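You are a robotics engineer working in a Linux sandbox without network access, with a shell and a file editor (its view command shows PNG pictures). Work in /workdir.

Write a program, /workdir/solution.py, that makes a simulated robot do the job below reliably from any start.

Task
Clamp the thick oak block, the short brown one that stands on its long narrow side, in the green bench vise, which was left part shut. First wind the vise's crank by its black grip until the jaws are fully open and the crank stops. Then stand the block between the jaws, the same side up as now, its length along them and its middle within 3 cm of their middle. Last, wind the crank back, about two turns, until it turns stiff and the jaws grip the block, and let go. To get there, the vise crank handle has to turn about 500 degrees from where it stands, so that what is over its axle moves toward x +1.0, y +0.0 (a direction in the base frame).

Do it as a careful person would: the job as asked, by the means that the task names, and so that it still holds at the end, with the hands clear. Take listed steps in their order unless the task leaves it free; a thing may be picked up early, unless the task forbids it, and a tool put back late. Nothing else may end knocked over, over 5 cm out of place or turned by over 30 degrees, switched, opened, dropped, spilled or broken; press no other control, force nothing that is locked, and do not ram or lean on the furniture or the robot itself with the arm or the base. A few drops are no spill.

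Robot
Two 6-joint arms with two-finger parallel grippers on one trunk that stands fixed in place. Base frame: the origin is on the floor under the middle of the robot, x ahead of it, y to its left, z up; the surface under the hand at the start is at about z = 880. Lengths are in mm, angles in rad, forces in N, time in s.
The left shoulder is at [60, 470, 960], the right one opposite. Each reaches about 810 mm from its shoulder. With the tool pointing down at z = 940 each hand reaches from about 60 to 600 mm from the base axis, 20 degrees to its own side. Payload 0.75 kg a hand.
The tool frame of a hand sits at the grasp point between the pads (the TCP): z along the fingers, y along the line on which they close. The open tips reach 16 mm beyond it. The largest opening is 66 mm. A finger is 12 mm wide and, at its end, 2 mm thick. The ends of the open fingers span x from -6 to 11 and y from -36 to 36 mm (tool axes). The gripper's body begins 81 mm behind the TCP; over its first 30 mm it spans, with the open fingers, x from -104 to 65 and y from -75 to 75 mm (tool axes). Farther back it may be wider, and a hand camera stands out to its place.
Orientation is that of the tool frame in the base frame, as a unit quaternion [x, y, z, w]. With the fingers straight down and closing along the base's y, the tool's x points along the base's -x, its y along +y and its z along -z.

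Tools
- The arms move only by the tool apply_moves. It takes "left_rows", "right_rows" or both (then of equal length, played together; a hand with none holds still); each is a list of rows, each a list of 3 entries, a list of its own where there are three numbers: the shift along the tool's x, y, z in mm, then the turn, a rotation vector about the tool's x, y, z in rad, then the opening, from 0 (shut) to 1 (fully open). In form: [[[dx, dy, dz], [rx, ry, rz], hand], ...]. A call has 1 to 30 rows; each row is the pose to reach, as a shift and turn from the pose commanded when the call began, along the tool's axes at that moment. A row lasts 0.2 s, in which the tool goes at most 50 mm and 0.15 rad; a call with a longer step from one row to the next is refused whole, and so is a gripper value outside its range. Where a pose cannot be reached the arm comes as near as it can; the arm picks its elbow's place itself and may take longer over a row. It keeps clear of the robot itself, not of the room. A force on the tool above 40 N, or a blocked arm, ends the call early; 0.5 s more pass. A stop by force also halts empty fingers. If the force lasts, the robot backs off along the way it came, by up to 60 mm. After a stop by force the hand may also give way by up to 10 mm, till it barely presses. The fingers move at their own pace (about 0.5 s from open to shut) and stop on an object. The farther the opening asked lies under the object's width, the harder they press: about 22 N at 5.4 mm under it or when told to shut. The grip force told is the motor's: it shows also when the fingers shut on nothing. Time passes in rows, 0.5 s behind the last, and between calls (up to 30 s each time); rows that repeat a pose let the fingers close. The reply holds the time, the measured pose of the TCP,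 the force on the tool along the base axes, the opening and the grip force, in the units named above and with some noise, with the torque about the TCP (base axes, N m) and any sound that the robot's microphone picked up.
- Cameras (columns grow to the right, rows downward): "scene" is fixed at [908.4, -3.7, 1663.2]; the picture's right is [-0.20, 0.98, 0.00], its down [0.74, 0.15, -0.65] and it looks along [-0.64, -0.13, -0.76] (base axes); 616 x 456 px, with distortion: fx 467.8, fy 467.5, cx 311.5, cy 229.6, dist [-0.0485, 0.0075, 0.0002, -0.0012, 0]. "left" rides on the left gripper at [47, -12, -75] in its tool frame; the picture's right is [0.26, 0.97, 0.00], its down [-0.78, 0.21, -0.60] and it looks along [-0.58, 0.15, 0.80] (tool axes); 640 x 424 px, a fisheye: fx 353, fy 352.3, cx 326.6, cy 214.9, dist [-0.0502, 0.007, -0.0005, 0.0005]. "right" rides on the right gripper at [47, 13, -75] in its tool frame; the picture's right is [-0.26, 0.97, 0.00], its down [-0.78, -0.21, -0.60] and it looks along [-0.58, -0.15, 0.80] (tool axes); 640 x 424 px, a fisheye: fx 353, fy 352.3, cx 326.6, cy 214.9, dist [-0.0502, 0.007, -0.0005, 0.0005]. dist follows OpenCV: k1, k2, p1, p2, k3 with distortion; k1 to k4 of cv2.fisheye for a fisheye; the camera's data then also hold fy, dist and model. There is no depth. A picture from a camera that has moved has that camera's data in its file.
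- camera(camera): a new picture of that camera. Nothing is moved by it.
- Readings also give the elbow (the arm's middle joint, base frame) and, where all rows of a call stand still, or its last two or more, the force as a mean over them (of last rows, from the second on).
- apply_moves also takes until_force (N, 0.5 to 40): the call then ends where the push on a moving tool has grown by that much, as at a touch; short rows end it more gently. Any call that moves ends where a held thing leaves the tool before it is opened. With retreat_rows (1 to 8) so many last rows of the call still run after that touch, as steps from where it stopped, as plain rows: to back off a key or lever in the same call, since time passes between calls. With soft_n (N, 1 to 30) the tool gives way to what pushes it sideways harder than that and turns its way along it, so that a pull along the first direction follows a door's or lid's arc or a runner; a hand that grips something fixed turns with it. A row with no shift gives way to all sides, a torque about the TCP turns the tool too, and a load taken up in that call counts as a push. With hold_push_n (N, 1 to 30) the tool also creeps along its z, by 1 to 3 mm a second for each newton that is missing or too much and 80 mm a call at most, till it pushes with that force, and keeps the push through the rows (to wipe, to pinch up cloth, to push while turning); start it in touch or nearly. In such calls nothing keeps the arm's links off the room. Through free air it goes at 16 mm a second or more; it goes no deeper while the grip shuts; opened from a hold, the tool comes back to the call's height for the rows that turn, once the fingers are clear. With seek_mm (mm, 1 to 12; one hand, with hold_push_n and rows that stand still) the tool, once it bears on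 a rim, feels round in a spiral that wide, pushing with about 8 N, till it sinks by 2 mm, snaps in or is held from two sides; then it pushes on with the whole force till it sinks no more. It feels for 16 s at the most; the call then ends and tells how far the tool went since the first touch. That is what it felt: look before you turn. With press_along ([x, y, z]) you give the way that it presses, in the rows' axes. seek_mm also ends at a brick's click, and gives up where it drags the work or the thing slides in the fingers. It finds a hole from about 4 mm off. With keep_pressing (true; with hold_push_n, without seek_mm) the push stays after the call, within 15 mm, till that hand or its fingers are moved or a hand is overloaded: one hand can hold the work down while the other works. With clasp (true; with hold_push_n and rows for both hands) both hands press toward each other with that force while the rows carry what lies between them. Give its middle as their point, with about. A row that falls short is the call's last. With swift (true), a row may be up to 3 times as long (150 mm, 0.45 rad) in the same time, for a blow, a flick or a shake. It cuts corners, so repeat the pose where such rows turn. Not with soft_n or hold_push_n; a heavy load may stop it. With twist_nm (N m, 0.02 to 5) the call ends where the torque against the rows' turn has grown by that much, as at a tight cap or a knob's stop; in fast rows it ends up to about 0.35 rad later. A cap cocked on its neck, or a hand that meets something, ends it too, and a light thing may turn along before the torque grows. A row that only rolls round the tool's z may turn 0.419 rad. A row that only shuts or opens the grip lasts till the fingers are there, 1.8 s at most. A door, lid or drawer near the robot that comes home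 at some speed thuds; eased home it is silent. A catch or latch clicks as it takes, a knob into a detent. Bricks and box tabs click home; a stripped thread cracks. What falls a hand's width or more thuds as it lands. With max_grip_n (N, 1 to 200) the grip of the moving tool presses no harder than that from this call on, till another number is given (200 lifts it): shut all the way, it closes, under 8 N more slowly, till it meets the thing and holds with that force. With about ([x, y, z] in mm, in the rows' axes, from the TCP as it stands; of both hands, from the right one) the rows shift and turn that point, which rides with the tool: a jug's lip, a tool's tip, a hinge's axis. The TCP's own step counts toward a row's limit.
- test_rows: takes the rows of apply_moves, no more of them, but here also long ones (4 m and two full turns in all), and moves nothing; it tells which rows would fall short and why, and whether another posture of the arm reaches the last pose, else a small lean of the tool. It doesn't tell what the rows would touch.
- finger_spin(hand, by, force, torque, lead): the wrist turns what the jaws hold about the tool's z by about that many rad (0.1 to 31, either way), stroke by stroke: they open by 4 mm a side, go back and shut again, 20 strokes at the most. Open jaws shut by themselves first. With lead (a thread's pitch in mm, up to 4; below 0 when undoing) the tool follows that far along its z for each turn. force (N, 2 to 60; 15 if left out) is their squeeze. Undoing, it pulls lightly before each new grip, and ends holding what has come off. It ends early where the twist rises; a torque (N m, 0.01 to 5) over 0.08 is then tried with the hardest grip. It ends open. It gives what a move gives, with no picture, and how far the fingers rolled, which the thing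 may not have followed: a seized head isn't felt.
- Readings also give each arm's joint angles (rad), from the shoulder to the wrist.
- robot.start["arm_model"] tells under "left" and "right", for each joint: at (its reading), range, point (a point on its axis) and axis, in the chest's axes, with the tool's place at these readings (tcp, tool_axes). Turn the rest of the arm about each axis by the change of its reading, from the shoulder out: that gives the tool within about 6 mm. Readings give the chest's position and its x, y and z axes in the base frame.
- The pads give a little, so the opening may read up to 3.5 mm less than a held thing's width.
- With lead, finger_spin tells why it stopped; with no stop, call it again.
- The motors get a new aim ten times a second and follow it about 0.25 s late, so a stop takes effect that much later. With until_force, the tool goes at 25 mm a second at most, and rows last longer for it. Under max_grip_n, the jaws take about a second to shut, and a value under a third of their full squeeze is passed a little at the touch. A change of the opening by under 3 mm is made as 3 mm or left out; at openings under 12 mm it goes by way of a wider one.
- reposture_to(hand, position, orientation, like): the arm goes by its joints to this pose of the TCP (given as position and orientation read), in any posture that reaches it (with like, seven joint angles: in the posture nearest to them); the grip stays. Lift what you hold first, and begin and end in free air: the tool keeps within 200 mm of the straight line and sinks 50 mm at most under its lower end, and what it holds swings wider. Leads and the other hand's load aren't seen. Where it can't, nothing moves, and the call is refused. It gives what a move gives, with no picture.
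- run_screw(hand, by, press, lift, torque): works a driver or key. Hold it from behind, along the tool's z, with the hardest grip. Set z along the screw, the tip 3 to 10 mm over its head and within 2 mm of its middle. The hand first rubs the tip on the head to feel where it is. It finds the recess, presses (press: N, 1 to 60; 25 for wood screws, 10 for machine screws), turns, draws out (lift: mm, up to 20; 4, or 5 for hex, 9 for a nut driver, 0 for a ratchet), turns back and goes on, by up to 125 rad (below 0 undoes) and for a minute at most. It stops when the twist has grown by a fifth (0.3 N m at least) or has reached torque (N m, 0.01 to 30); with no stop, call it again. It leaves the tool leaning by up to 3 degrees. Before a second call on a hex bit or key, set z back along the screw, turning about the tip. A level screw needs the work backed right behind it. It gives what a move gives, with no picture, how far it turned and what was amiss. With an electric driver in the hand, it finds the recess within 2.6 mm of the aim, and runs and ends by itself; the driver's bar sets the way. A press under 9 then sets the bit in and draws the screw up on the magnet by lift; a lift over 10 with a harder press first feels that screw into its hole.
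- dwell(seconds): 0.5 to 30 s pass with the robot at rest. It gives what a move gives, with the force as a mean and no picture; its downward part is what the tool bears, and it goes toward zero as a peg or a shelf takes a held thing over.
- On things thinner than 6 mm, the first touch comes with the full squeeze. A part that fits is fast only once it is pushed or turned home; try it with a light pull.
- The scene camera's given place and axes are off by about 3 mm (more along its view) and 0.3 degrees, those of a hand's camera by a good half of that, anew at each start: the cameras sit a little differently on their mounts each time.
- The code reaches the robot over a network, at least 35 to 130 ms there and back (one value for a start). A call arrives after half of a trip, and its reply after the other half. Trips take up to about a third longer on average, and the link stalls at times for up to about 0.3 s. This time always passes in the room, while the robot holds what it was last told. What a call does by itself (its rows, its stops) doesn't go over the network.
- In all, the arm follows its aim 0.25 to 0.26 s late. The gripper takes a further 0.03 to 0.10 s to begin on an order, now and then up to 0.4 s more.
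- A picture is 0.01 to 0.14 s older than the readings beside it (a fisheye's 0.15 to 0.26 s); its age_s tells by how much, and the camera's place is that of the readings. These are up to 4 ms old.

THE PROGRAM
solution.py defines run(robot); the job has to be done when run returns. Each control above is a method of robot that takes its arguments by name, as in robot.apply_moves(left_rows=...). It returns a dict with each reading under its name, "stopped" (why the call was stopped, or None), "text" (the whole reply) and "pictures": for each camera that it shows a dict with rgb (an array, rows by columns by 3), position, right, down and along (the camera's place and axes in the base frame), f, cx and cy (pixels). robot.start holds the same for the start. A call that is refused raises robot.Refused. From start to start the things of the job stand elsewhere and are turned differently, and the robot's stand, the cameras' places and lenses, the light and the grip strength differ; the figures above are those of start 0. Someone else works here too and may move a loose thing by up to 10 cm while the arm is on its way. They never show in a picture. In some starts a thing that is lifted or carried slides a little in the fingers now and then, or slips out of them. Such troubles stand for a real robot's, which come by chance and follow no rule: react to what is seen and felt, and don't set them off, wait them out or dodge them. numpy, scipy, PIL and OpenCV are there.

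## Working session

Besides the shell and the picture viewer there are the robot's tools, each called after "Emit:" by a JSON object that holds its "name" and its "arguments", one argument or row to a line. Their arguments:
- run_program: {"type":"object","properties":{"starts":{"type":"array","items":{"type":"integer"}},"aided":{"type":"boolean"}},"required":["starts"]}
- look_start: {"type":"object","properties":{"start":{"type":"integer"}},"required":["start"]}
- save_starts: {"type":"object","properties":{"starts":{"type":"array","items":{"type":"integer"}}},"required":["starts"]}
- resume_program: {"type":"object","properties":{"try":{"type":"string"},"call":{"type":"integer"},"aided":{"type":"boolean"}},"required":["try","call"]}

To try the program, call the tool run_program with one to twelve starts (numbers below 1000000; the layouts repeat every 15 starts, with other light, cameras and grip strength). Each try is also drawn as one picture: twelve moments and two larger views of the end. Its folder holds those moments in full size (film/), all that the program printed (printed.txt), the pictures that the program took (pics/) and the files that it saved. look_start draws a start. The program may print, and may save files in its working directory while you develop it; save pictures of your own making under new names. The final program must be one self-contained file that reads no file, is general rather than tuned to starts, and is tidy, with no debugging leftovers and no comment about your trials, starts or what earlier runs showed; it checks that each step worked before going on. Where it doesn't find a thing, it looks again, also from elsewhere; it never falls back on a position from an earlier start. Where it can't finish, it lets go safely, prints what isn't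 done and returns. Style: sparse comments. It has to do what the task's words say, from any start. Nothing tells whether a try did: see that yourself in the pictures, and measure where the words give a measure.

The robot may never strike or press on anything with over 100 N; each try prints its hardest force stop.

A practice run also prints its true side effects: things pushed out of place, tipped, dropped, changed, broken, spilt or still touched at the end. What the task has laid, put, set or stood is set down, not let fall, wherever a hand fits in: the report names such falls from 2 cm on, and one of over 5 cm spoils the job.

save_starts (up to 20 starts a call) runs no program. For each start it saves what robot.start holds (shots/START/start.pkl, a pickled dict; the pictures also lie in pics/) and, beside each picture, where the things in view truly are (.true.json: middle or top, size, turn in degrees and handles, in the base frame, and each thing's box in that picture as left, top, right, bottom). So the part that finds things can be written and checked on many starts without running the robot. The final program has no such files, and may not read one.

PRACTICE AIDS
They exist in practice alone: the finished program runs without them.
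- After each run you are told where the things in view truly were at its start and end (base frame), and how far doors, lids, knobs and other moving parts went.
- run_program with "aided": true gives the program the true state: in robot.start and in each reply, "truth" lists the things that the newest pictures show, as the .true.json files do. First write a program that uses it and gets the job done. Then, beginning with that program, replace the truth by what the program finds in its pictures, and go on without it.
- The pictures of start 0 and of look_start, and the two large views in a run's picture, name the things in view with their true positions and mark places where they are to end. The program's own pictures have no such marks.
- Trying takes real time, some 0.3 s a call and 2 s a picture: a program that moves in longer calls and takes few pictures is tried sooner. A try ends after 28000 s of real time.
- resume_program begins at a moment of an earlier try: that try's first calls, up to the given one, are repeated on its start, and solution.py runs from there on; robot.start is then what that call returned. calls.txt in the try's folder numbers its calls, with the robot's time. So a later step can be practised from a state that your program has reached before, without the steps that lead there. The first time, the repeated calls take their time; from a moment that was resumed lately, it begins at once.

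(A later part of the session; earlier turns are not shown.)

```bash
cd /workdir/runs; grep -v '^    sent' 012_start4/log.txt | cut -c1-230 | sed -n '22,100p'
```

```text
  sight 11 m 0.31 n 362 grip 19.87 ang 0.1 (was -2.5) true 0.0 err [13.3 10.2 -1.3] [0.2 2.7 4.2]
  sight 11 m 0.31 n 362 grip 19.87 ang 0.1 (was -2.5) true 0.0 err [13.3 10.2 -1.3] [0.2 2.7 4.2]
WOUND 0.06
reposture [-0.2 -0.5  2.  -1.1  0.2  1.2] [-0.2 -0.5  2.  -1.   0.2  1.2] None
  cand 12 scene c 1.94 m 0.54 n 53 [569.8 258.8 922.3] 44.81 true [560.0, 267.0, 922.0]
  cand 12 scene c 0.73 m 0.34 n 53 [566.1 262.8 922.1] 51.93 true [560.0, 267.0, 922.0]
  cand 12 scene c 0.56 m 0.24 n 55 [ 782.5 -118.4  921.8] 132.69 true [560.0, 267.0, 922.0]
plan merit,side,tilt,turn,lean,share,ease,gap 0.69 left 5.0 -1.57 10 0 0.32 25 10.0
  block 13 left s 39.2 m 0.43 c 1.42 n 129 wood 1.00 [552.9 273.4 916.5] [ 0.8  2.3 47.9] true [560.0, 267.0, 922.0] 45.0
  block 14 left s 23.3 m 0.40 c 0.57 n 85 wood 1.00 [559.5 273.1 917.5] [ 0.3  2.9 47.9] true [560.0, 267.0, 922.0] 45.0
  block 15 left s 22.3 m 0.39 c 0.54 n 84 wood 1.00 [557.9 271.2 919.2] [ 1.1  2.  48.1] true [560.0, 267.0, 922.0] 45.0
  reach off left [-1.2  0.3  4.4] lead [ 2.1  0.2 12.6]
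grasp off [ 0.1  0.5 -2.2] [557.9 271.2 919.2] [ 0.4  0.7  0.9 -0.1  1.6  1.2] lead [ 2.  -1.3 10.3]
post True [ 368.7  -58.  1067.2] [ 0.6  0.2  1.6  1.1  1.1 -0.7]
carry [ 1.7 -0.8 -0.5] [-0.8 -0.1 36.5] [ 0.4  0.7  0.8 -0.1  1.7  1.2] [  0.7  -0.7 -11.9] 37.5 [556.0, 270.0, 952.0]
carry [-1.7  1.1  5.3] [-1.6  2.1  9.8] [ 0.4  0.4  0.8 -0.   1.7  1.2] [ 5.9 -3.5  5.2] 37.5 [523.0, 282.0, 1095.0]
carry [ 1.9  0.4 -5.3] [-2.4  2.  14.9] [ 0.8  0.4  0.9 -0.1  1.7  1.6] [ 11.7 -12.8   8.5] 37.5 [404.0, 114.0, 1084.0]
  align 16 right m 0.44 n 334 ang 0 [-14.2   5.8  -6.2] [-0.8  2.6 -0.8]
  held 16 right m 0.56 c 1.55 n 85 w 0.98 rel [ -7.8  -0.4 205.3] [-0.8 12.3 -3.9] true [ -9.7   3.5 204. ] 42.0 sd [0.8 1.5 0.3] [0.4 0.8 0.3] moved [  9.1 -11.1   5.7]
  align 17 scene m 0.43 n 138 ang -0 [-0.9 -0.1 -2.6] [-0. -0.  0.]
  held 17 scene m 0.56 c 1.60 n 37 w 1.00 rel [ -9.    1.7 205.4] [-0.6 13.  -3.6] true [ -9.7   3.5 204. ] 42.0 sd [0.5 0.8 0.3] [0.3 0.7 0.3] moved [-0.7 -2.3  0.1]
over 83.0 [23.1  3.2  3.2]
  align 18 right m 0.46 n 341 ang -0 [-14.1   5.9  -6.2] [-0.7  2.5 -0.8]
  held 18 right m 0.62 c 1.55 n 73 w 1.00 rel [  9.6  -3.  203.5] [-0.7  9.8 -0. ] true [  7.3   0.7 203. ] 46.0 sd [1.2 1.9 0.4] [0.4 0.8 0.4] moved [-0.3  2.8 -0.4]
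  align 19 scene m 0.43 n 135 ang -0 [-1.1 -0.3 -2.3] [-0. -0.  0.]
  held 19 scene m 0.51 c 1.53 n 37 w 1.00 rel [  7.8  -0.2 203.8] [-0.4 10.3  0.4] true [  7.3   0.7 204. ] 46.0 sd [0.6 0.9 0.3] [0.3 0.7 0.3] moved [-0.7 -3.3  0.3]
over 83.0 [1.1 0.6 1.6]
  align 20 right m 0.45 n 298 ang -0 [-13.8   5.6  -6.1] [-0.7  2.5 -0.8]
  held 20 right m 0.60 c 1.57 n 85 w 1.00 rel [  7.6  -3.  185.7] [-0.2  9.4 -0.1] true [  5.9  -0.7 185. ] 46.0 sd [0.9 1.4 0.4] [0.4 0.8 0.3] moved [ 0.3  1.3 -0.1]
  align 21 scene m 0.42 n 131 ang -0 [-1.  -0.4 -2.5] [ 0. -0.  0.]
  held 21 scene m 0.55 c 1.46 n 37 w 1.00 rel [  6.8  -1.7 185.9] [0.  9.7 0.1] true [  5.9  -0.7 185. ] 46.0 sd [0.5 0.8 0.3] [0.3 0.7 0.3] moved [-0.3 -1.5  0.2]
over 64.0 [0.5 1.7 0.1]
down 51.0 [ 0.4 -1.1 -0.2] [-0.  -0.1  9.9] [-18.2  19.4 -16.6] [397.0, 124.0, 1052.0]
down 38 [-0.9 -0.6 -0.5] [ 0.9  0.3 10.3] [-18.4  20.2 -16.3] [397.0, 123.0, 1040.0]
  align 22 right m 0.48 n 222 ang -0 [-13.4   6.   -6.4] [-0.6  2.3 -0.7]
  held 22 right m 0.51 c 1.99 n 105 w 0.98 rel [  0.1  -0.  149.3] [-0.7 -1.5  0.7] true [ -0.5   1.4 148. ] 46.0 sd [0.6 0.8 0.4] [0.4 0.6 0.3] moved [0.6 0.2 0.9]
  align 23 scene m 0.43 n 128 ang -0 [-0.7 -0.6 -3. ] [ 0. -0.  0.]
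  held 23 scene m 0.46 c 0.65 n 20 w 1.00 rel [ -0.2   0.3 149.3] [-0.6 -1.4  0.7] true [ -0.5   1.4 148. ] 46.0 sd [0.5 0.7 0.4] [0.4 0.6 0.3] moved [-0.  -0.4  0. ]
down 25 [-0.  -0.4  1.8] [1.6 0.3 9.3] [-20.3  21.3 -16.4] [399.0, 122.0, 1028.0]
down 15 [ 0.7  0.4 -0.5] [-3.2  3.5 27.5] [ 14.  -14.5  -1.6] [400.0, 123.0, 1016.0]
down 5 [0.3 0.9 1.3] [-3.2  2.1 26.1] [ 21.6 -22.    6.7] [400.0, 124.0, 1008.0]
lower [0.2 1.1 1.6] [-3.1  1.9 25.8] [ 21.4 -22.1   5.8] [400.0, 124.0, 1003.0]
lower [0.3 1.3 1.6] [-2.9  1.4 21. ] [ 18.5 -20.7   7.8] [399.0, 124.0, 1003.0]
lower [-0.3  1.9  2. ] [-2.1  0.6 15.8] [ 16.9 -18.6  11. ] [399.0, 124.0, 1003.0]
lower [-0.8  1.5  2. ] [-1.5  0.8 10.9] [ 14.9 -16.4  13.1] [399.0, 124.0, 1003.0]
lower [-0.9  1.7  2.1] [-1.1  0.4  6. ] [ 13.4 -14.3  16.3] [398.0, 124.0, 1003.0]
lower [-0.6  1.5  2. ] [-1.2  0.4  1.3] [ 12.2 -12.7  19.3] [398.0, 124.0, 1003.0]
lower [-1.   2.   2.2] [-0.6 -0.3 -3.7] [ 12.8 -12.2  22. ] [398.0, 125.0, 1004.0]
lower [-0.9  2.1  2.3] [-0.4 -0.6 -8.6] [ 11.4 -11.9  24.2] [398.0, 125.0, 1004.0]
  align 24 right m 0.45 n 241 ang -0 [-13.5   6.   -6.4] [-0.6  2.3 -0.8]
  held 24 right m 0.48 c 1.72 n 110 w 0.98 rel [  5.5  -1.1 141.3] [-0.4  0.1  0.2] true [  4.4   0.7 141. ] 45.0 sd [0.7 0.9 0.4] [0.4 0.6 0.3] moved [-0.1  1.3 -0.4]
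  align 25 scene m 0.43 n 126 ang -0 [-1.  -0.7 -3. ] [ 0. -0.  0.]
  held 25 scene m 0.41 c 0.92 n 20 w 1.00 rel [  4.9  -0.6 141.3] [-0.3  0.2  0.2] true [  4.4   0.7 141. ] 45.0 sd [0.6 0.7 0.4] [0.4 0.6 0.3] moved [-0.  -0.8  0.1]
seated [-3.1  3.9 18.8]
INSERT FAILED 37.5
  align 26 right m 0.45 n 346 ang -0 [-13.7   5.8  -6.1] [-0.6  2.4 -0.8]
  held 26 right m 0.65 c 1.62 n 70 w 0.98 rel [  8.4  -4.2 206.3] [-0.3 11.3 -1.7] true [  5.9   0.7 206. ] 44.0 sd [1.4 2.2 0.4] [0.4 0.9 0.5] moved [ 1.  4. -1.]
  align 27 scene m 0.43 n 134 ang -0 [-1.  -0.2 -2.2] [-0. -0.  0.]
  held 27 scene m 0.52 c 1.63 n 38 w 1.00 rel [  6.2  -0.7 206.6] [ 0.  11.9 -1.1] true [  5.9   0.7 206. ] 44.0 sd [0.6 0.9 0.3] [0.3 0.8 0.3] moved [-1.  -4.   0.3]
over 83.0 [4.  1.2 2.8]
  align 28 right m 0.45 n 347 ang -0 [-13.7   5.8  -6.1] [-0.6  2.4 -0.8]
  held 28 right m 0.62 c 1.56 n 70 w 0.98 rel [  9.4  -3.3 205.3] [-0.   9.8 -0.6] true [  6.6   1.4 204. ] 45.0 sd [1.3 2.  0.4] [0.4 0.8 0.4] moved [0.6 4.4 0.1]
  align 29 scene m 0.43 n 135 ang -0 [-1.1 -0.2 -2.3] [-0. -0.  0.]
  held 29 scene m 0.49 c 1.58 n 38 w 0.98 rel [  7.1   0.3 205.6] [ 0.4 10.4  0. ] true [  6.6   1.4 204. ] 45.0 sd [0.6 0.9 0.3] [0.3 0.7 0.3] moved [-0.9 -4.2  0.3]
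over 83.0 [0.6 0.6 1.4]
  align 30 right m 0.45 n 300 ang -0 [-13.6   5.8  -5.8] [-0.6  2.5 -0.8]
  held 30 right m 0.62 c 1.51 n 86 w 0.98 rel [  9.5  -2.  185.8] [-0.8  9.8 -0.9] true [  7.3   0.7 186. ] 45.0 sd [0.9 1.4 0.4] [0.4 0.8 0.4] moved [ 0.4  2.5 -0.8]
  align 31 scene m 0.43 n 131 ang -0 [-0.9 -0.2 -2.3] [ 0. -0.  0.]
  held 31 scene m 0.51 c 1.47 n 38 w 1.00 rel [  8.    0.2 186.2] [-0.5 10.2 -0.6] true [  7.3   0.7 186. ] 45.0 sd [0.5 0.8 0.3] [0.3 0.7 0.3] moved [-0.5 -2.5  0.4]
over 64.0 [1.9 0.7 1.2]
down 51.0 [1.8 2.3 0.8] [1.7 0.  7.8] [-12.4  12.1  -9.2] [398.0, 128.0, 1054.0]
down 38 [ 1.5  1.6 -1.2] [ 0.3 -1.6  8.8] [-18.   20.7 -16.1] [399.0, 125.0, 1039.0]
  align 32 right m 0.48 n 209 ang -1 [-12.9   6.7  -6.3] [-0.   2.  -0.8]
  held 32 right m 0.51 c 1.75 n 105 w 0.98 rel [ -1.   -2.2 147.4] [ 0.1 -1.4  0.8] true [ -2.6   0.7 146. ] 46.0 sd [0.7 0.9 0.4] [0.4 0.6 0.3] moved [1.2 1.5 1.7]
  align 33 scene m 0.44 n 123 ang -0 [-0.8 -0.5 -2.8] [ 0. -0.  0.]
  held 33 scene m 0.41 c 0.57 n 20 w 1.00 rel [ -1.6  -1.5 147.6] [ 0.2 -1.3  0.8] true [ -2.6   0.7 146. ] 46.0 sd [0.6 0.7 0.4] [0.4 0.6 0.3] moved [-0.1 -0.9  0.1]
down 25 [ 2.2 -0.1  0.1] [-0.8 -1.3 10.5] [-18.2  21.5 -15.7] [401.0, 121.0, 1026.0]
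down 15 [-0.4 -0.6  1.2] [-4.3  3.2 26.2] [ 21.9 -21.8   6.8] [398.0, 121.0, 1017.0]
down 5 [-1.  -0.4  0.4] [-2.9  3.1 25.8] [ 19.6 -21.7   5.3] [398.0, 122.0, 1006.0]
```

```bash
cd /workdir/runs; for s in 1 14 11 3 10; do echo == $s; grep -E '^(down|lower|seated|carry|fold|grasp|INSERT|PICK|PUT|standing|plan|post)|REPLY|FAILED|reach off|NO ROUTE|NOT THERE|refused' 012_start$s/log.txt | cut -c1-150; done
```

```text
== 1
plan merit,side,tilt,turn,lean,share,ease,gap 0.59 left 50.0 -1.57 5 0 0.27 25 5.0
grasp off [0.3 0.4 2.1] [676.7 297.8 924.1] [ 0.5  0.9  0.7 -0.9  1.3  1.4] lead [-0.   0.8  0.4]
post True [ 407.6 -108.9 1081.8] [ 0.4  0.4  1.3  1.1  1.6 -0.7]
fold [ 0.5  0.8  0.8 -0.9  1.3  1.4] [-21.8  10.   17.4] [ 30.5 -18.8  -1.6]
carry [-0.1  0.2  5.3] [0.2 0.7 9.3] [ 0.5  0.8  0.8 -0.9  1.3  1.4] [10.8 -7.   1.6] 37.7 [657.0, 305.0, 957.0]
carry [-0.8 -0.3 -3.9] [-6.2  7.4 30.5] [ 0.5  0.6  0.8 -0.8  1.4  1.3] [  0.6  -0.1 -12. ] 37.7 [615.0, 323.0, 1079.0]
carry [1.1 0.6 4.6] [-1.9  9.  19.9] [ 1.1  0.5  0.9 -0.9  1.9  1.7] [  7.8 -13.1  -2.1] 37.7 [394.0, 127.0, 1090.0]
down 51.0 [0.4 1.9 1.2] [3.1 1.  2.9] [-10.5  22.5 -10.2] [398.0, 128.0, 1054.0]
down 38 [ 0.8 -0.4  0.7] [2.3 1.3 2.1] [-7.4 16.7 -8.1] [399.0, 125.0, 1041.0]
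down 25 [ 0.1 -0.5  3. ] [ 2.1  1.9 -0.8] [-0.5 -2.2  3.6] [399.0, 124.0, 1030.0]
down 15 [ 0.3  0.8 -0.8] [ 1.5  1.2 -0. ] [ 0.9 -3.2  3.5] [399.0, 125.0, 1017.0]
down 5 [0.3 0.6 0.1] [ 1.3  0.6 -0.2] [ 1.3 -3.8  3. ] [399.0, 125.0, 1008.0]
lower [0.7 0.2 1.2] [ 1.   1.  -1.3] [ 2.1 -3.8  3.6] [400.0, 124.0, 1004.0]
lower [ 2.2  1.6 -0.6] [-0.1 -0.2 -4.6] [  4.3 -10.6  11.2] [400.0, 125.0, 1002.0]
lower [ 2.5  1.7 -0.8] [-0.1 -0.1 -9.4] [  4.6 -16.   16.6] [400.0, 125.0, 1002.0]
lower [ 2.9  1.7 -1. ] [ -0.2  -0.2 -14.2] [  3.1 -15.4  19.1] [400.0, 125.0, 1003.0]
seated [1.7 2.4 0.1]
standing [ 1.1 -2.9 -0.2]
standing [-8.1 -1.6 -0.5]
== 14
plan merit,side,tilt,turn,lean,share,ease,gap 0.49 left 55.0 -1.57 10 0 0.25 25 10.0
  reach off left [-1.3 -3.5 -4.6] lead [ 1.1 -1.1 30.2]
grasp off [-1.3 -3.5 -4.6] [662.3 286.4 918.8] [ 0.6  1.   0.6 -0.9  1.4  1.4] lead [ 1.1 -1.1 30.2]
PICK FAILED 65.9
plan merit,side,tilt,turn,lean,share,ease,gap 0.48 left 55.0 -1.57 10 0 0.22 25 10.0
grasp off [0.5 0.1 2.3] [665.9 289.6 916.9] [ 0.5  1.   0.5 -0.9  1.5  1.4] lead [-0.   1.   7.6]
post True [ 474.5 -112.8 1085.5] [ 0.4  0.6  0.9  0.9  1.5 -1. ]
fold [ 0.5  0.8  0.9 -0.9  1.4  1.5] [-35.5  20.1  43.1] [ 4.5 -2.9  2.9]
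carry [-0.8  0.7 -4.4] [ 2.5 -0.2 15.6] [ 0.5  0.9  0.7 -0.9  1.4  1.4] [-27.   16.1  -6.1] 37.8 [649.0, 294.0, 948.0]
carry [-1.2 -0.7  0.2] [-8.7  5.2 40.7] [ 0.5  0.6  0.7 -0.9  1.4  1.4] [11.  -5.6 -6.6] 37.8 [631.0, 302.0, 1094.0]
carry [-0.3  0.2  5.5] [-1.9  2.3  9.5] [ 1.   0.6  0.7 -1.   1.8  1.7] [-13.9  23.  -13.7] 37.8 [463.0, 118.0, 1097.0]
down 51.0 [-0.1 -0.8  1.3] [ 1.3  2.7 12.3] [-15.9  25.9 -12.1] [466.0, 127.0, 1054.0]
down 38 [ 0.1 -0.1  1.2] [ 1.1  2.6 10.9] [-16.7  27.3 -11.9] [468.0, 126.0, 1042.0]
down 25 [ 0.7 -0.2  0.8] [ 0.5  2.2 11.1] [-17.8  26.6 -11.2] [471.0, 125.0, 1027.0]
down 15 [-0.1 -0.6 -2.4] [-2.9  5.7 36.6] [ 5.5 -6.3 -9.4] [470.0, 124.0, 1014.0]
down 5 [-0.1 -1.1  2.6] [-2.3  6.  34. ] [ 20.7 -33.5   1.9] [470.0, 124.0, 1009.0]
lower [-0.4 -1.1  3.2] [-1.9  6.  33.4] [ 20.9 -33.3   1.7] [469.0, 124.0, 1004.0]
lower [-0.7  0.4  1.6] [-1.3  4.4 30. ] [ 19.7 -29.    4.5] [469.0, 125.0, 1003.0]
lower [-0.8  0.7  1.7] [-1.   3.9 25. ] [ 17.3 -28.7   6.6] [469.0, 125.0, 1003.0]
lower [-1.   1.1  2.1] [-0.6  3.5 19.6] [ 15.7 -24.7   6.6] [469.0, 125.0, 1003.0]
lower [-1.   1.4  2.1] [-0.3  3.  14.6] [ 14.5 -24.8   9.7] [469.0, 125.0, 1003.0]
lower [-1.1  2.   2. ] [0.1 2.3 9.8] [ 14.2 -24.8  12.2] [468.0, 126.0, 1003.0]
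lower [-1.3  2.3  2.3] [0.6 1.8 4.6] [ 15.  -24.   14.3] [468.0, 126.0, 1003.0]
lower [-1.   2.1  2.1] [ 0.5  1.8 -0.2] [ 13.3 -20.1  17.3] [468.0, 126.0, 1003.0]
lower [-0.9  1.9  2.2] [ 0.7  1.9 -5.3] [ 11.5 -21.8  19.8] [468.0, 126.0, 1003.0]
lower [-0.9  2.2  2.2] [  0.9   1.5 -10.2] [ 11.  -22.5  22.3] [468.0, 126.0, 1003.0]
seated [-5.7  0.4 20.3]
INSERT FAILED 37.8
down 51.0 [-0.3 -1.6 -1.9] [-0.5 -0.2 11. ] [-14.8  24.6 -12. ] [467.0, 126.0, 1051.0]
down 38 [ 1.2  2.1 -1.1] [ 0.6  1.1 11.5] [-5.4  9.7 -4.3] [470.0, 129.0, 1040.0]
down 25 [-0.4  0.3  0. ] [ 1.5  0.9 12.7] [-16.9  26.9 -10.9] [470.0, 125.0, 1027.0]
down 15 [ 0.4 -1.1 -1. ] [ 0.8  3.7 22. ] [ -8.5  14.2 -10.7] [470.0, 124.0, 1015.0]
down 5 [-1.4 -1.   2.1] [ 0.7  6.3 32.8] [  8.3 -13.1  -6. ] [469.0, 123.0, 1009.0]
lower [-1.7  0.6  3. ] [ 1.1  4.9 31.8] [ 14.7 -24.8  -0.2] [468.0, 125.0, 1004.0]
lower [-1.   0.3  1.4] [ 0.4  5.2 28.4] [ 17.5 -29.7   4.2] [469.0, 124.0, 1003.0]
lower [-1.   1.7  1.7] [ 0.8  3.5 23.2] [ 15.9 -28.    4.9] [469.0, 125.0, 1003.0]
lower [-1.2  2.   1.8] [ 1.2  3.  18.1] [ 13.7 -24.9   5.7] [469.0, 126.0, 1003.0]
lower [-1.6  2.3  2.1] [ 1.9  2.5 12.9] [ 13.9 -24.4   9.3] [468.0, 126.0, 1003.0]
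lower [-1.5  2.4  2.1] [1.9 2.5 7.9] [ 11.8 -22.   11.7] [468.0, 126.0, 1003.0]
lower [-1.7  2.8  2.1] [2.3 2.  2.9] [ 10.3 -21.5  15.2] [468.0, 126.0, 1003.0]
lower [-1.5  3.   1.9] [ 2.2  1.7 -1.9] [ 10.3 -21.   17.3] [468.0, 126.0, 1003.0]
lower [-1.   2.8  1.7] [ 1.9  1.8 -6.6] [  6.4 -19.7  19.2] [468.0, 126.0, 1003.0]
lower [-0.7  3.   1.6] [  2.    1.5 -11.5] [  6.8 -19.4  22.1] [468.0, 126.0, 1003.0]
seated [-3.   2.4 17.4]
INSERT FAILED 37.8
down 51.0 [ 1.5  0.8 -1.5] [ 0.4  2.2 14. ] [-5.8  9.4 -5.1] [468.0, 128.0, 1052.0]
down 38 [ 0.  -0.3  2.8] [ 0.7  2.  11.3] [-15.5  25.4 -10.9] [468.0, 125.0, 1043.0]
down 25 [-0.1 -2.   0.3] [ 1.2  3.7 11.3] [-17.6  25.7 -10.4] [470.0, 122.0, 1028.0]
down 15 [0.4 2.4 1.2] [ 0.   0.4 21.4] [-1.3  0.4 -5.1] [471.0, 126.0, 1019.0]
down 5 [-1.1  1.2 -2.1] [ 0.9 -0.7 13.6] [-2.5  4.5 -2.3] [469.0, 125.0, 1005.0]
lower [-1.   1.4  1.1] [ 0.9 -0.9 10.4] [ 6.2 -9.9  4.7] [469.0, 125.0, 1003.0]
lower [-0.7  1.5  0.7] [ 0.7 -0.7  5.7] [  5.4 -12.3  10.8] [469.0, 125.0, 1003.0]
lower [-0.3  1.8  0.5] [ 0.7 -0.8  0.8] [  9.3 -19.9  15.1] [469.0, 125.0, 1003.0]
lower [-0.4  2.   0.5] [ 0.9 -1.1 -4.2] [  8.6 -19.8  18.7] [469.0, 125.0, 1003.0]
lower [-0.3  2.1  0.4] [ 1.  -1.3 -9.1] [  8.1 -18.6  21.1] [469.0, 125.0, 1003.0]
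seated [-1.4  0.8  0.2]
standing [ 2.3  0.5 -0.7]
standing [-5.8 -0.  -0.1]
== 11
left REPLY ['stopped in row 5 (left hand): the force on the tool passed its limit at 40 N (the readings are from after the stop); the commanded pose i
plan merit,side,tilt,turn,lean,share,ease,gap 0.66 left 35.0 -1.57 10 0 0.35 25 10.0
grasp off [ 0.2 -0.  -2. ] [608.3 261.9 923.3] [ 0.6  0.8  0.8 -0.6  1.4  1.4] lead [ 2.7 -3.9  8.2]
post True [ 343.9 -110.1 1085.5] [ 0.5  0.1  1.8  1.1  1.2 -0.7]
carry [-0.7 -0.5  0.7] [ 0.7  3.1 17.6] [ 0.6  0.7  0.8 -0.6  1.5  1.3] [ 3.3 -2.5 -7.3] 37.8 [594.0, 260.0, 955.0]
carry [-3.4 -2.  -3.5] [ 0.5  6.8 20.7] [ 0.6  0.5  0.8 -0.6  1.5  1.3] [12.1 -6.8 -2.8] 37.8 [568.0, 270.0, 1082.0]
carry [ 1.  -4.7 -1. ] [ 1.7  9.9 17.9] [ 1.1  0.4  0.9 -0.6  1.8  1.8] [ 12.2 -19.5   3.6] 37.8 [384.0, 113.0, 1085.0]
down 51.0 [ 1.9  0.6 -1.2] [4.6 1.6 5.5] [-4.6  6.2 -5.4] [398.0, 127.0, 1051.0]
down 38 [-0.8  0.2  2.5] [5.8 1.3 2.9] [-10.4  16.6  -9.8] [397.0, 125.0, 1042.0]
down 25 [ 1.3 -1.3  0.2] [4.4 1.  2.7] [-13.  21. -13.] [401.0, 123.0, 1027.0]
down 15 [ 0.2  0.  -0.4] [1.4 0.8 0.2] [-0.6  1.4  0.1] [400.0, 124.0, 1016.0]
down 5 [-0.3  0.3  0. ] [1.8 0.6 0.1] [ 5.  -6.2  3.8] [399.0, 125.0, 1007.0]
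lower [-0.2  0.8  0.8] [ 1.7  0.3 -0.8] [  7.6 -17.1  11.6] [399.0, 125.0, 1002.0]
lower [-0.1  0.9  0.8] [ 1.8  0.1 -5.8] [  8.9 -17.6  15.4] [399.0, 125.0, 1003.0]
lower [0.2 0.8 0.6] [  1.7   0.1 -10.6] [  8.1 -15.5  18.9] [399.0, 125.0, 1003.0]
seated [-2.   0.8  1. ]
standing [ 3.1 -0.3 -0.5]
  TAKE FAILED (30, np.float64(1.2727673477565884)) 65.9
  TAKE FAILED (40, np.float64(0.19349003881793525)) 65.9
  TAKE FAILED (40, np.float64(0.7170888144162344)) 65.9
  TAKE FAILED (30, np.float64(1.2406875900145327)) 65.9
standing [-5.2  1.2  0.5]
== 3
left REPLY ['stopped in row 4 (left hand): the force on the tool passed its limit at 40 N (the readings are from after the stop); the commanded pose i
  TAKE FAILED (70, np.float64(-1.315958278204358)) 65.9
plan merit,side,tilt,turn,lean,share,ease,gap 0.67 right 10.0 -1.57 0 0 0.43 21.25 0.12
grasp off [-0.2 -0.5 -0.9] [ 521.6 -366.9  921.3] [ 0.3  0.3  1.5 -0.1  1.2  0.3] lead [-0.3 -1.5 -3.9]
post True [ 223.9 -198.3 1060.1] [ 1.4  0.6  1.  -0.7  0.6  1.8]
carry [0.3 0.2 4.2] [ 0.3 -1.2 19.8] [ 0.3  0.3  1.4 -0.1  1.3  0.3] [10.5  2.8 -5.7] 37.6 [518.0, -365.0, 957.0]
carry [ 1.3  0.2 -0.7] [-0.4 -0.8  1.4] [ 0.2  0.3  0.9 -0.   1.7  0.3] [-15.7  -2.6 -10.9] 37.6 [520.0, -363.0, 1087.0]
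carry [ 0.3  0.3 -2.5] [-4.3 -2.  10. ] [ 0.6 -0.1  1.5 -0.1  1.6  0.6] [ 6.4  2.3 -5.5] 37.6 [362.0, -287.0, 1085.0]
down 51.0 [-0.7  1.   1.4] [-2.4 -2.4  6.6] [11.7  9.1  3.9] [367.0, -292.0, 1055.0]
down 38 [ 0.1 -0.2  0.8] [-2.4 -2.   5.9] [10.1  9.4  3.3] [367.0, -293.0, 1041.0]
down 25 [-1.9  1.2 -2.1] [-2.4 -1.6  7.6] [12.4  8.9  2.4] [367.0, -293.0, 1026.0]
down 15 [ 0.5 -1.1 -0.1] [-2.7 -0.3  7.8] [12.4  9.   2.6] [370.0, -296.0, 1018.0]
down 5 [-0.9  0.3  0.5] [-1.5 -0.4  7.3] [13.1  7.6  2. ] [368.0, -295.0, 1008.0]
lower [-1.   1.2  2.1] [-1.3 -1.2  5.7] [10.6  5.8  0.4] [368.0, -294.0, 1005.0]
lower [-1.1  0.6  0.4] [-1.2 -0.6  2.4] [9.1 6.1 6.8] [368.0, -294.0, 1003.0]
lower [0.5 0.3 0. ] [-2.3 -0.2 -2.3] [ 9.5  6.  11.3] [368.0, -294.0, 1003.0]
lower [ 1.3  0.4 -0.3] [-2.7 -0.1 -7. ] [ 9.6  5.8 15.9] [369.0, -294.0, 1003.0]
lower [ 1.6  0.6 -0.5] [ -2.7  -0.1 -11.9] [ 7.   4.2 18.9] [369.0, -294.0, 1002.0]
seated [-4.5 -2.4  2.3]
standing [-2.7  3.7 -0.8]
left REPLY ['stopped in row 4 (left hand): the force on the tool passed its limit at 40 N (the readings are from after the stop); the commanded pose i
left REPLY ['stopped in row 3 (left hand): the force on the tool passed its limit at 40 N (the readings are from after the stop); the commanded pose i
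left REPLY ['stopped in row 6 (left hand): the force on the tool passed its limit at 40 N (the readings are from after the stop); the commanded pose i
  reach off left [-3.2 -0.9  1.9] lead [ 0.6  1.  14.6]
left REPLY ['stopped in row 2 (left hand): the force on the tool passed its limit at 40 N (the readings are from after the stop); the commanded pose i
left REPLY ['stopped in row 2 (left hand): the force on the tool passed its limit at 40 N (the readings are from after the stop); the commanded pose i
standing [-2.4  3.1  0.3]
== 10
plan merit,side,tilt,turn,lean,share,ease,gap 0.74 right 50.0 -1.57 0 0.4 0.41 25 0.63
grasp off [ 0.5 -0.5  1.4] [ 668.6 -181.1  916.1] [ 0.6  0.8  1.  -0.7  0.7  1. ] lead [ 1.  -1.5 -7.6]
post True [ 319.7   57.5 1088.7] [ 1.  -0.   1.7  0.1  0.6 -0.3]
carry [-1.  -0.3 -4.9] [-1.9  1.  35.3] [ 0.6  0.7  0.9 -0.6  0.8  0.9] [28.1 19.2 -1.8] 37.7 [662.0, -177.0, 948.0]
carry [-0.8 -1.2  5.1] [-5.9 -2.1 19.6] [ 0.7  0.4  1.  -0.6  1.1  0.8] [19.4 17.1  5.4] 37.7 [568.0, -164.0, 1099.0]
carry [-1.6  0.6  0.7] [-2.7 -4.1 15.9] [ 1.   0.1  1.5 -0.8  1.1  1.2] [13.2 16.6  3.1] 37.7 [424.0, -139.0, 1095.0]
down 51.0 [ 1.  -1.4  1.2] [ 2.7 -0.4 -3.9] [0.  2.7 3.2] [422.0, -146.0, 1053.0]
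down 38 [ 0.8 -0.9  0. ] [ 1.8  0.5 -4. ] [0.8 1.1 3.9] [422.0, -146.0, 1039.0]
down 25 [ 0.9  0.  -1.2] [ 1.3  0.6 -3.9] [2.3 1.2 3.6] [421.0, -145.0, 1025.0]
down 15 [ 0.1  0.6 -0.6] [ 1.2 -0.  -3.4] [1.3 2.5 3.2] [420.0, -144.0, 1016.0]
down 5 [-0.5  0.5  0.7] [ 1.7 -0.5 -4.1] [0.6 1.6 4.8] [420.0, -144.0, 1007.0]
lower [0.1 1.1 1.7] [ 1.2 -1.  -5.1] [0.2 2.5 6. ] [420.0, -143.0, 1003.0]
lower [1.5 1.4 1.2] [ 0.  -1.3 -9.5] [0.5 1.7 8.1] [421.0, -143.0, 1003.0]
lower [2.1 1.6 1.1] [ -0.4  -1.5 -14.4] [ 1.1  6.4 13.2] [422.0, -143.0, 1003.0]
seated [0.9 1.6 0.7]
standing [ 1.6 -0.9  0.7]
standing [-5.2 -1.3  0.3]
```

```bash
cd /workdir/runs; grep -nE '^(seated|fold|grasp|INSERT|PICK|PUT|standing|plan|post)|REPLY|FAILED|NO ROUTE|NOT THERE|refused|SOUND' 012_start4/log.txt | cut -c1-150 | head -70
```

```text
29:left REPLY ['stopped in row 4 (left hand): the force on the tool passed its limit at 64 N (the readings are from after the stop); the commanded pos
66:plan merit,side,tilt,turn,lean,share,ease,gap 0.69 left 5.0 -1.57 10 0 0.32 25 10.0
71:grasp off [ 0.1  0.5 -2.2] [557.9 271.2 919.2] [ 0.4  0.7  0.9 -0.1  1.6  1.2] lead [ 2.  -1.3 10.3]
72:post True [ 368.7  -58.  1067.2] [ 0.6  0.2  1.6  1.1  1.1 -0.7]
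112:seated [-3.1  3.9 18.8]
113:INSERT FAILED 37.5
150:seated [-5.3  3.  15.7]
151:INSERT FAILED 37.8
183:seated [-1.8  3.9 16.8]
184:INSERT FAILED 37.8
185:PUT BACK 37.8
198:standing None
202:plan merit,side,tilt,turn,lean,share,ease,gap 0.69 left 5.0 -1.57 10 0 0.32 25 10.0
206:grasp off [0.3 0.1 1.4] [557.4 272.3 919.4] [ 0.4  0.7  0.9 -0.1  1.6  1.2] lead [-1.4 -1.1 24.2]
207:post True [ 371.   -56.4 1069.9] [ 0.6  0.2  1.6  1.1  1.1 -0.7]
253:seated [-1.5  4.2 15.4]
254:INSERT FAILED 37.5
286:seated [-3.   3.2 15.4]
287:INSERT FAILED 37.8
319:seated [-4.   2.6 15.5]
320:INSERT FAILED 38.0
321:PUT BACK 38.0
334:standing None
338:plan merit,side,tilt,turn,lean,share,ease,gap 0.7 left 0.0 -1.57 10 0 0.31 25 10.0
341:grasp off [ 0.5  0.4 -0.1] [552.7 272.3 919.6] [ 0.4  0.7  0.9 -0.   1.6 -1.9] lead [-1.3 -1.2 26.6]
342:post True [ 368.4  -54.2 1070.6] [ 0.7  0.2  1.5  0.8  1.  -0.9]
382:seated [-3.3  4.3 16.8]
383:INSERT FAILED 37.5
421:seated [-4.1  5.2 17.7]
422:INSERT FAILED 37.8
454:seated [-2.2  4.5 17.6]
455:INSERT FAILED 37.8
456:PUT BACK 37.8
472:standing None
476:plan merit,side,tilt,turn,lean,share,ease,gap 0.7 left 0.0 -1.57 10 0 0.32 25 10.0
479:grasp off [-0.3  0.6 -0.5] [550.2 274.7 920.7] [ 0.4  0.7  0.9  0.   1.6 -2. ] lead [ 0.8  0.4 27. ]
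480:post True [ 366.9  -56.6 1070.4] [ 0.7  0.2  1.6  0.8  1.  -0.8]
522:seated [-4.4  3.4 17. ]
523:INSERT FAILED 37.5
560:seated [-1.9  5.1 17.1]
561:INSERT FAILED 37.5
599:seated [-3.8  4.7 16.6]
600:INSERT FAILED 37.8
601:PUT BACK 37.8
615:standing None
619:plan merit,side,tilt,turn,lean,share,ease,gap 0.7 left 0.0 -1.57 10 0 0.32 25 10.0
622:grasp off [-0.7  0.6  0.4] [551.8 275.6 921. ] [ 0.4  0.7  0.9  0.   1.6 -2. ] lead [ 0.   0.1 17.6]
623:post True [ 367.6  -55.  1071.6] [ 0.7  0.2  1.6  0.8  1.  -0.9]
663:seated [-3.4  3.1 16.9]
664:INSERT FAILED 37.5
696:seated [-3.4  3.8 15.3]
697:INSERT FAILED 37.8
735:seated [-3.5  3.7 16.3]
736:INSERT FAILED 37.8
737:PUT BACK 37.8
750:standing None
754:plan merit,side,tilt,turn,lean,share,ease,gap 0.7 left 0.0 -1.57 10 0 0.32 25 10.0
757:grasp off [-1.1  0.2 -0.7] [549.7 279.3 920.8] [ 0.4  0.7  0.9  0.   1.6 -2. ] lead [-0.9  0.2  6. ]
758:post True [ 366.8  -54.3 1070.7] [ 0.7  0.2  1.6  0.8  1.  -0.8]
799:seated [-3.3  5.8 15.2]
800:INSERT FAILED 37.5
838:seated [-3.3  4.7 16.8]
839:INSERT FAILED 37.5
871:seated [-3.9  3.8 18.7]
872:INSERT FAILED 37.8
873:PUT BACK 37.8
886:standing None
890:plan merit,side,tilt,turn,lean,share,ease,gap 0.7 left 0.0 -1.57 10 0 0.32 25 10.0
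893:grasp off [0.3 1.5 1.1] [545.5 281.5 920.3] [ 0.4  0.7  0.9  0.   1.6 -2. ] lead [ 1.2 -0.4 12.1]
894:post True [ 367.7  -53.3 1071.4] [ 0.7  0.2  1.5  0.8  1.  -0.8]
```

```bash
cd /workdir/runs; sed -n 1,62p 012_start4/log.txt | cut -c1-170; echo; grep -B4 -A1 'TAKE FAILED' 012_start11/log.txt 012_start3/log.txt -h| cut -c1-170
```

```text
vise scene (array([408.5, 114.7, 877.9]), np.float64(134.9069512146999), np.float64(60.788570702542266), np.float64(0.45605969369255833), 182)
crank arm left {1: np.float64(3.7426400795641372), -1: np.float64(4.224505432636311)}
reposture [ 1.3 -0.6  2.6  1.4 -0.2 -1. ] [ 1.3 -0.6  2.6  1.3 -0.2 -1. ] None
  sight 1 m 0.42 n 208 grip 10.80 ang 500.3 (was 500.0) true 500.0 err [-12.6   1.8  -6.4] [-2.3  4.2  0.6]
  sight 2 m 0.44 n 224 grip 22.51 ang 500.5 (was 500.3) true 500.0 err [ -3.7  12.5 -10.1] [-0.5  4.7  2.4]
  take 500.5 60 -5.0 off [-0.2  0.  -1.5] [ 1.2 -0.   2.8  0.6 -0.7 -0.2]
    sent 481 done 485.8 lead 5.3 push 7 F 13 [  3.6  -6.9 -10.8] 17.0 [ 1.8  3.5 -6.6] 5.24 484.0
    sent 461 done 464.7 lead 4.2 push 11 F 20 [  9.4 -12.2 -12.4] 17.0 [  1.2   3.3 -10.3] 9.28 461.7
    sent 441 done 442.0 lead 1.5 push 13 F 21 [ 10.9  -9.8 -14.4] 17.2 [  1.5   2.9 -12. ] 11.43 440.1
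    sent 421 done 416.7 lead -3.8 push -4 F 6 [3.  5.  0.8] 16.8 [ 2.   4.2 -8.3] 8.93 415.2
    sent 401 done 398.5 lead -2.0 push -3 F 6 [-2.5  4.6  3. ] 16.5 [ 0.1  3.4 -8. ] 8.2 396.2
    sent 391 done 390.5 lead -0.0 push -1 F 10 [-5.9  7.4  1.4] 16.5 [-1.9  1.7 -8.6] 8.5 387.7
  sight 3 m 0.47 n 109 grip 13.86 ang 388.0 (was 390.5) true 387.7 err [ -2.4   4.4 -16.2] [-0.6  4.6 -0.5]
  sight 4 m 0.55 n 137 grip 22.58 ang 387.6 (was 388.0) true 387.7 err [ -1.5   6.4 -10.9] [-1.   4.7  0.1]
  take 387.65 80 -60.5 off [ 0.3 -1.5  0.4] [ 1.3 -0.4  2.8  0.9 -0.9 -1.5]
    sent 368 done 369.6 lead 2.0 push 3 F 14 [  7.5 -11.3  -0.9] 19.8 [-2.1 -2.   0.4] -0.34 371.2
    sent 348 done 348.0 lead 0.4 push 3 F 3 [-1.3 -2.5 -0.6] 19.8 [-0.1 -0.1  1.9] -1.62 352.4
    sent 328 done 329.3 lead 1.7 push 11 F 13 [-5.2 -4.1 11.3] 19.5 [1.2 0.8 7.9] -6.61 336.6
    sent 308 done 306.3 lead -1.4 push 16 F 19 [-8.1  2.1 17.3] 19.8 [6.8 5.9 9.8] -8.0 311.6
    sent 288 done 284.1 lead -3.6 push 12 F 13 [ 2.9 -2.9 12.1] 19.5 [7.5 7.7 4.9] -5.51 287.4
    sent 268 done 264.8 lead -2.8 push 8 F 8 [-0.3 -0.5  8.3] 19.5 [5.5 6.5 0.2] -1.23 266.7
  sight 5 m 0.45 n 208 grip 20.32 ang 265.5 (was 264.8) true 265.7 err [ -3.6   9.3 -16.9] [-2.5  3.8  1.1]
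  sight 6 m 0.48 n 220 grip 26.71 ang 265.1 (was 265.5) true 265.7 err [ -2.3  10.8 -11.2] [-2.5  3.5  1.5]
  take 265.15 50 -69.8 off [ 0.2 -0.3 -1. ] [ 1.   0.   2.8  1.  -1.1 -1.6]
    sent 245 done 242.8 lead -2.3 push -4 F 8 [-0.1 -7.8 -1.4] 17.5 [-1.   0.8 -3.9] 3.09 241.4
    sent 225 done 223.9 lead -1.2 push -3 F 7 [ 2.9 -6.2 -2.4] 17.2 [-1.7  2.7 -6.8] 6.08 222.0
    sent 205 done 207.7 lead 2.5 push 1 F 20 [ 13.2  -4.  -14.8] 17.5 [-0.4  7.9 -9.8] 9.06 203.2
    sent 185 done 188.6 lead 3.4 push 1 F 24 [ 14.3 -12.  -14.4] 17.5 [ -2.1   8.8 -14.5] 13.38 178.5
left REPLY ['stopped in row 4 (left hand): the force on the tool passed its limit at 64 N (the readings are from after the stop); the commanded pose is now the measured o
    sent 165 done 179.2 lead 14.1 push 0 F 6 [-4.1  4.2  0.5] 18.2 [0. 0. 0.] 20.24 167.0
  sight 7 m 0.50 n 247 grip 25.42 ang 168.1 (was 179.2) true 167.9 err [ 3.1 17.3 -6.6] [0.6 3.5 3.7]
  sight 8 m 0.54 n 228 grip 22.10 ang 168.0 (was 168.1) true 167.9 err [-6.4 10.6 -6.3] [-1.3  4.8  2.2]
  take 168.03 50 -3.14 off [ 0.2 -0.5 -0.3] [ 0.9 -0.1  2.8  0.2 -0.4 -0.1]
    sent 148 done 152.6 lead 4.6 push 1 F 3 [-0.7  2.7  0.1] 17.2 [ 4.4  4.2 -2.8] 2.23 146.4
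    sent 128 done 130.0 lead 2.0 push -1 F 10 [ 3.5 -8.8 -2.7] 17.2 [ 3.5  2.3 -2.6] 2.56 122.7
    sent 108 done 107.5 lead -0.5 push -6 F 7 [-2.8 -0.6  6.1] 17.2 [ 2.9  1.8 -1. ] 1.3 100.3
    sent 88 done 88.4 lead 0.4 push -5 F 12 [-7.2  8.3  5.6] 17.0 [ 2.   1.9 -2.2] 2.01 80.9
    sent 68 done 68.6 lead 0.6 push -4 F 11 [-5.8  7.6  4.8] 17.0 [ 0.7  1.4 -3.8] 3.41 60.6
    sent 60 done 59.9 lead 0.0 push -5 F 16 [-5.2 14.6  2.2] 17.0 [ 0.5  1.5 -4.6] 4.38 51.7
  sight 9 m 0.54 n 179 grip 18.17 ang 51.4 (was 59.9) true 51.5 err [12.  12.8 -1.3] [-0.4  2.3  4.3]
  take 51.44 50 45.1 off [ 0.3 -1.   2.2] [ 0.6 -0.5  2.7 -1.5 -0.6  2.1]
    sent 31 done 34.6 lead 3.2 push 1 F 7 [-5.5 -0.2  4.1] 17.5 [-3.9 -0.6 -3.3] 2.67 32.7
    sent 20 done 21.8 lead 2.3 push 5 F 8 [-8.2  0.3  0.5] 17.2 [-3.9  0.8 -6. ] 5.32 18.6
  sight 10 m 0.40 n 349 grip 22.22 ang 20.5 (was 21.8) true 20.3 err [10.8  8.   5.9] [-2.3  1.3  4. ]
  take 20.52 50 23.19 off [ 0.3 -0.  -1. ] [ 0.6 -0.6  2.5 -2.2 -0.4  2.6]
    sent 18 done 17.8 lead 0.3 push 6 F 7 [-5.7 -3.2  0.3] 16.8 [-0.2  0.2 -1.2] 0.0 18.6
    sent 15 done 14.5 lead -0.0 push 4 F 5 [-3.5 -3.   1.6] 16.8 [-0.3  1.  -2. ] 0.0 15.5
    sent 12 done 11.5 lead -0.1 push 4 F 8 [-7.2  0.5  2.3] 16.8 [-0.5  1.4 -3. ] 0.0 12.6
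    sent 9 done 8.6 lead 0.1 push 6 F 6 [-1.8 -6.  -1.7] 16.8 [-1.3  1.6 -3.5] 0.0 9.8
    sent 6 done 5.5 lead -0.0 push 3 F 4 [-3.7 -0.5  0.9] 16.8 [-1.3  1.9 -4.4] 0.0 6.8
    sent 3 done 2.0 lead -0.5 push 5 F 6 [-5.5 -1.4 -1. ] 16.8 [-1.3  2.4 -5.2] 0.0 3.8
    sent -0 done -0.8 lead -0.3 push 6 F 9 [-8.4  0.6 -2.9] 16.8 [-1.8  2.2 -5.4] 0.0 1.0
    sent -3 done -2.2 lead 1.3 push 13 F 14 [-10.1  -8.2  -5.9] 17.0 [-3.9  0.8 -6. ] 0.0 -0.0
    sent -6 done -2.3 lead 4.2 push 13 F 13 [-9.6 -8.8 -3.3] 17.0 [-6.6 -2.  -6.3] 0.0 -0.0
    sent -9 done -2.4 lead 7.1 push 23 F 24 [-15.5 -16.7  -6.5] 17.0 [-9.7 -4.7 -6.4] 0.0 -0.0
    sent -12 done -2.4 lead 10.1 push 27 F 28 [-19.8 -18.3  -8.2] 17.0 [-12.9  -7.5  -6.7] 0.0 -0.0
    sent -15 done -2.5 lead 13.0 push 35 F 37 [-21.1 -28.1 -10.2] 17.0 [-15.9 -10.2  -6.8] 0.0 -0.0
  sight 11 m 0.31 n 362 grip 19.87 ang 0.1 (was -2.5) true 0.0 err [13.3 10.2 -1.3] [0.2 2.7 4.2]
  sight 11 m 0.31 n 362 grip 19.87 ang 0.1 (was -2.5) true 0.0 err [13.3 10.2 -1.3] [0.2 2.7 4.2]
  sight 11 m 0.31 n 362 grip 19.87 ang 0.1 (was -2.5) true 0.0 err [13.3 10.2 -1.3] [0.2 2.7 4.2]
WOUND 0.06
reposture [-0.2 -0.5  2.  -1.1  0.2  1.2] [-0.2 -0.5  2.  -1.   0.2  1.2] None

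    sent 196 done 197.1 lead -1.0 push -1 F 27 [ 14.6  -5.7 -21.7] 16.2 [ -3.2   8.8 -16.4] 15.3 201.9
  sight 30 m 0.25 n 156 grip 19.97 ang 200.7 (was 197.1) true 202.7 err [-4.8  5.7  1.6] [ 1.  -2.3 -6.4]
  sight 30 m 0.25 n 154 grip 18.74 ang 198.4 (was 197.1) true 202.7 err [-2.6  8.   2.7] [ 1.9 -2.9 -6.8]
  sight 30 m 0.23 n 179 grip 19.52 ang 205.8 (was 197.1) true 202.7 err [-9.3 -0.4 -1.7] [ 0.6 -3.  -5.3]
  TAKE FAILED (30, np.float64(1.2727673477565884)) 65.9
  sight 31 m 0.31 n 198 grip 20.14 ang 202.8 (was 197.1) true 202.7 err [-9.5  0.1  3.9] [-1.4 -0.9 -2.9]
--
    sent 320 done 318.9 lead 1.5 push 14 F 19 [ -5.3  10.3 -14.9] 16.6 [ -6.4   7.7 -15.9] 15.3 326.2
  sight 33 m 0.27 n 269 grip 17.96 ang 323.9 (was 318.9) true 325.8 err [ 2.2  3.4 -7.3] [ 4.9  0.8 -2.5]
  sight 33 m 0.27 n 270 grip 18.05 ang 324.5 (was 318.9) true 325.8 err [ 2.6  3.8 -7.8] [ 4.7  0.9 -2.8]
  sight 33 m 0.27 n 270 grip 18.05 ang 324.5 (was 318.9) true 325.8 err [ 2.6  3.8 -7.8] [ 4.7  0.9 -2.8]
  TAKE FAILED (40, np.float64(0.19349003881793525)) 65.9
  sight 34 m 0.27 n 281 grip 8.16 ang 325.5 (was 318.9) true 325.8 err [ -3.3   1.6 -11.7] [ 2.3 -0.4 -3. ]
  sight 34 m 0.27 n 281 grip 8.08 ang 325.6 (was 318.9) true 325.8 err [ -3.1   1.2 -12.2] [ 2.2 -0.5 -3. ]
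  sight 34 m 0.27 n 281 grip 8.08 ang 325.6 (was 318.9) true 325.8 err [ -3.1   1.2 -12.2] [ 2.2 -0.5 -3. ]
  TAKE FAILED (40, np.float64(0.7170888144162344)) 65.9
  sight 35 m 0.29 n 331 grip 18.52 ang 325.8 (was 318.9) true 325.8 err [-7.1  2.6 -6.3] [ 1.1 -0.9 -3.1]
--
  sight 35 m 0.29 n 331 grip 18.51 ang 325.8 (was 318.9) true 325.8 err [-7.1  2.7 -6.3] [ 1.1 -0.9 -3.1]
  sight 36 m 0.24 n 423 grip 22.98 ang 326.1 (was 325.8) true 325.8 err [-3.5 -1.2 -8.1] [ 1.4 -0.7 -3.3]
  sight 36 m 0.24 n 423 grip 22.98 ang 326.1 (was 325.8) true 325.8 err [-3.5 -1.2 -8.1] [ 1.4 -0.7 -3.3]
  sight 36 m 0.24 n 425 grip 22.83 ang 326.1 (was 325.8) true 325.8 err [-3.5 -0.8 -8. ] [ 1.4 -0.6 -3.3]
  TAKE FAILED (30, np.float64(1.2406875900145327)) 65.9
  sight 37 m 0.29 n 309 grip 13.75 ang 325.9 (was 325.8) true 325.8 err [ -0.6   7.9 -11.4] [ 2.  -0.9 -2.9]
--
    sent 272 done 270.4 lead -2.1 push 6 F 26 [-17.3  17.9   6.3] 19.2 [-1.1  1.5 -7.2] 6.59 272.2
  sight 5 m 0.36 n 234 grip 18.06 ang 270.6 (was 270.4) true 271.6 err [ 2.9 -4.1  7.3] [-1.8  1.2  0.5]
  sight 5 m 0.36 n 234 grip 18.06 ang 270.6 (was 270.4) true 271.6 err [ 2.9 -4.1  7.3] [-1.8  1.2  0.5]
left REPLY ['stopped in row 4 (left hand): the force on the tool passed its limit at 40 N (the readings are from after the stop); the commanded pose is now the measured o
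  TAKE FAILED (70, np.float64(-1.315958278204358)) 65.9
  sight 6 m 0.44 n 187 grip 16.55 ang 274.6 (was 270.6) true 274.0 err [ 5.1 -7.8  5.8] [-2.1  2.1  0. ]
```

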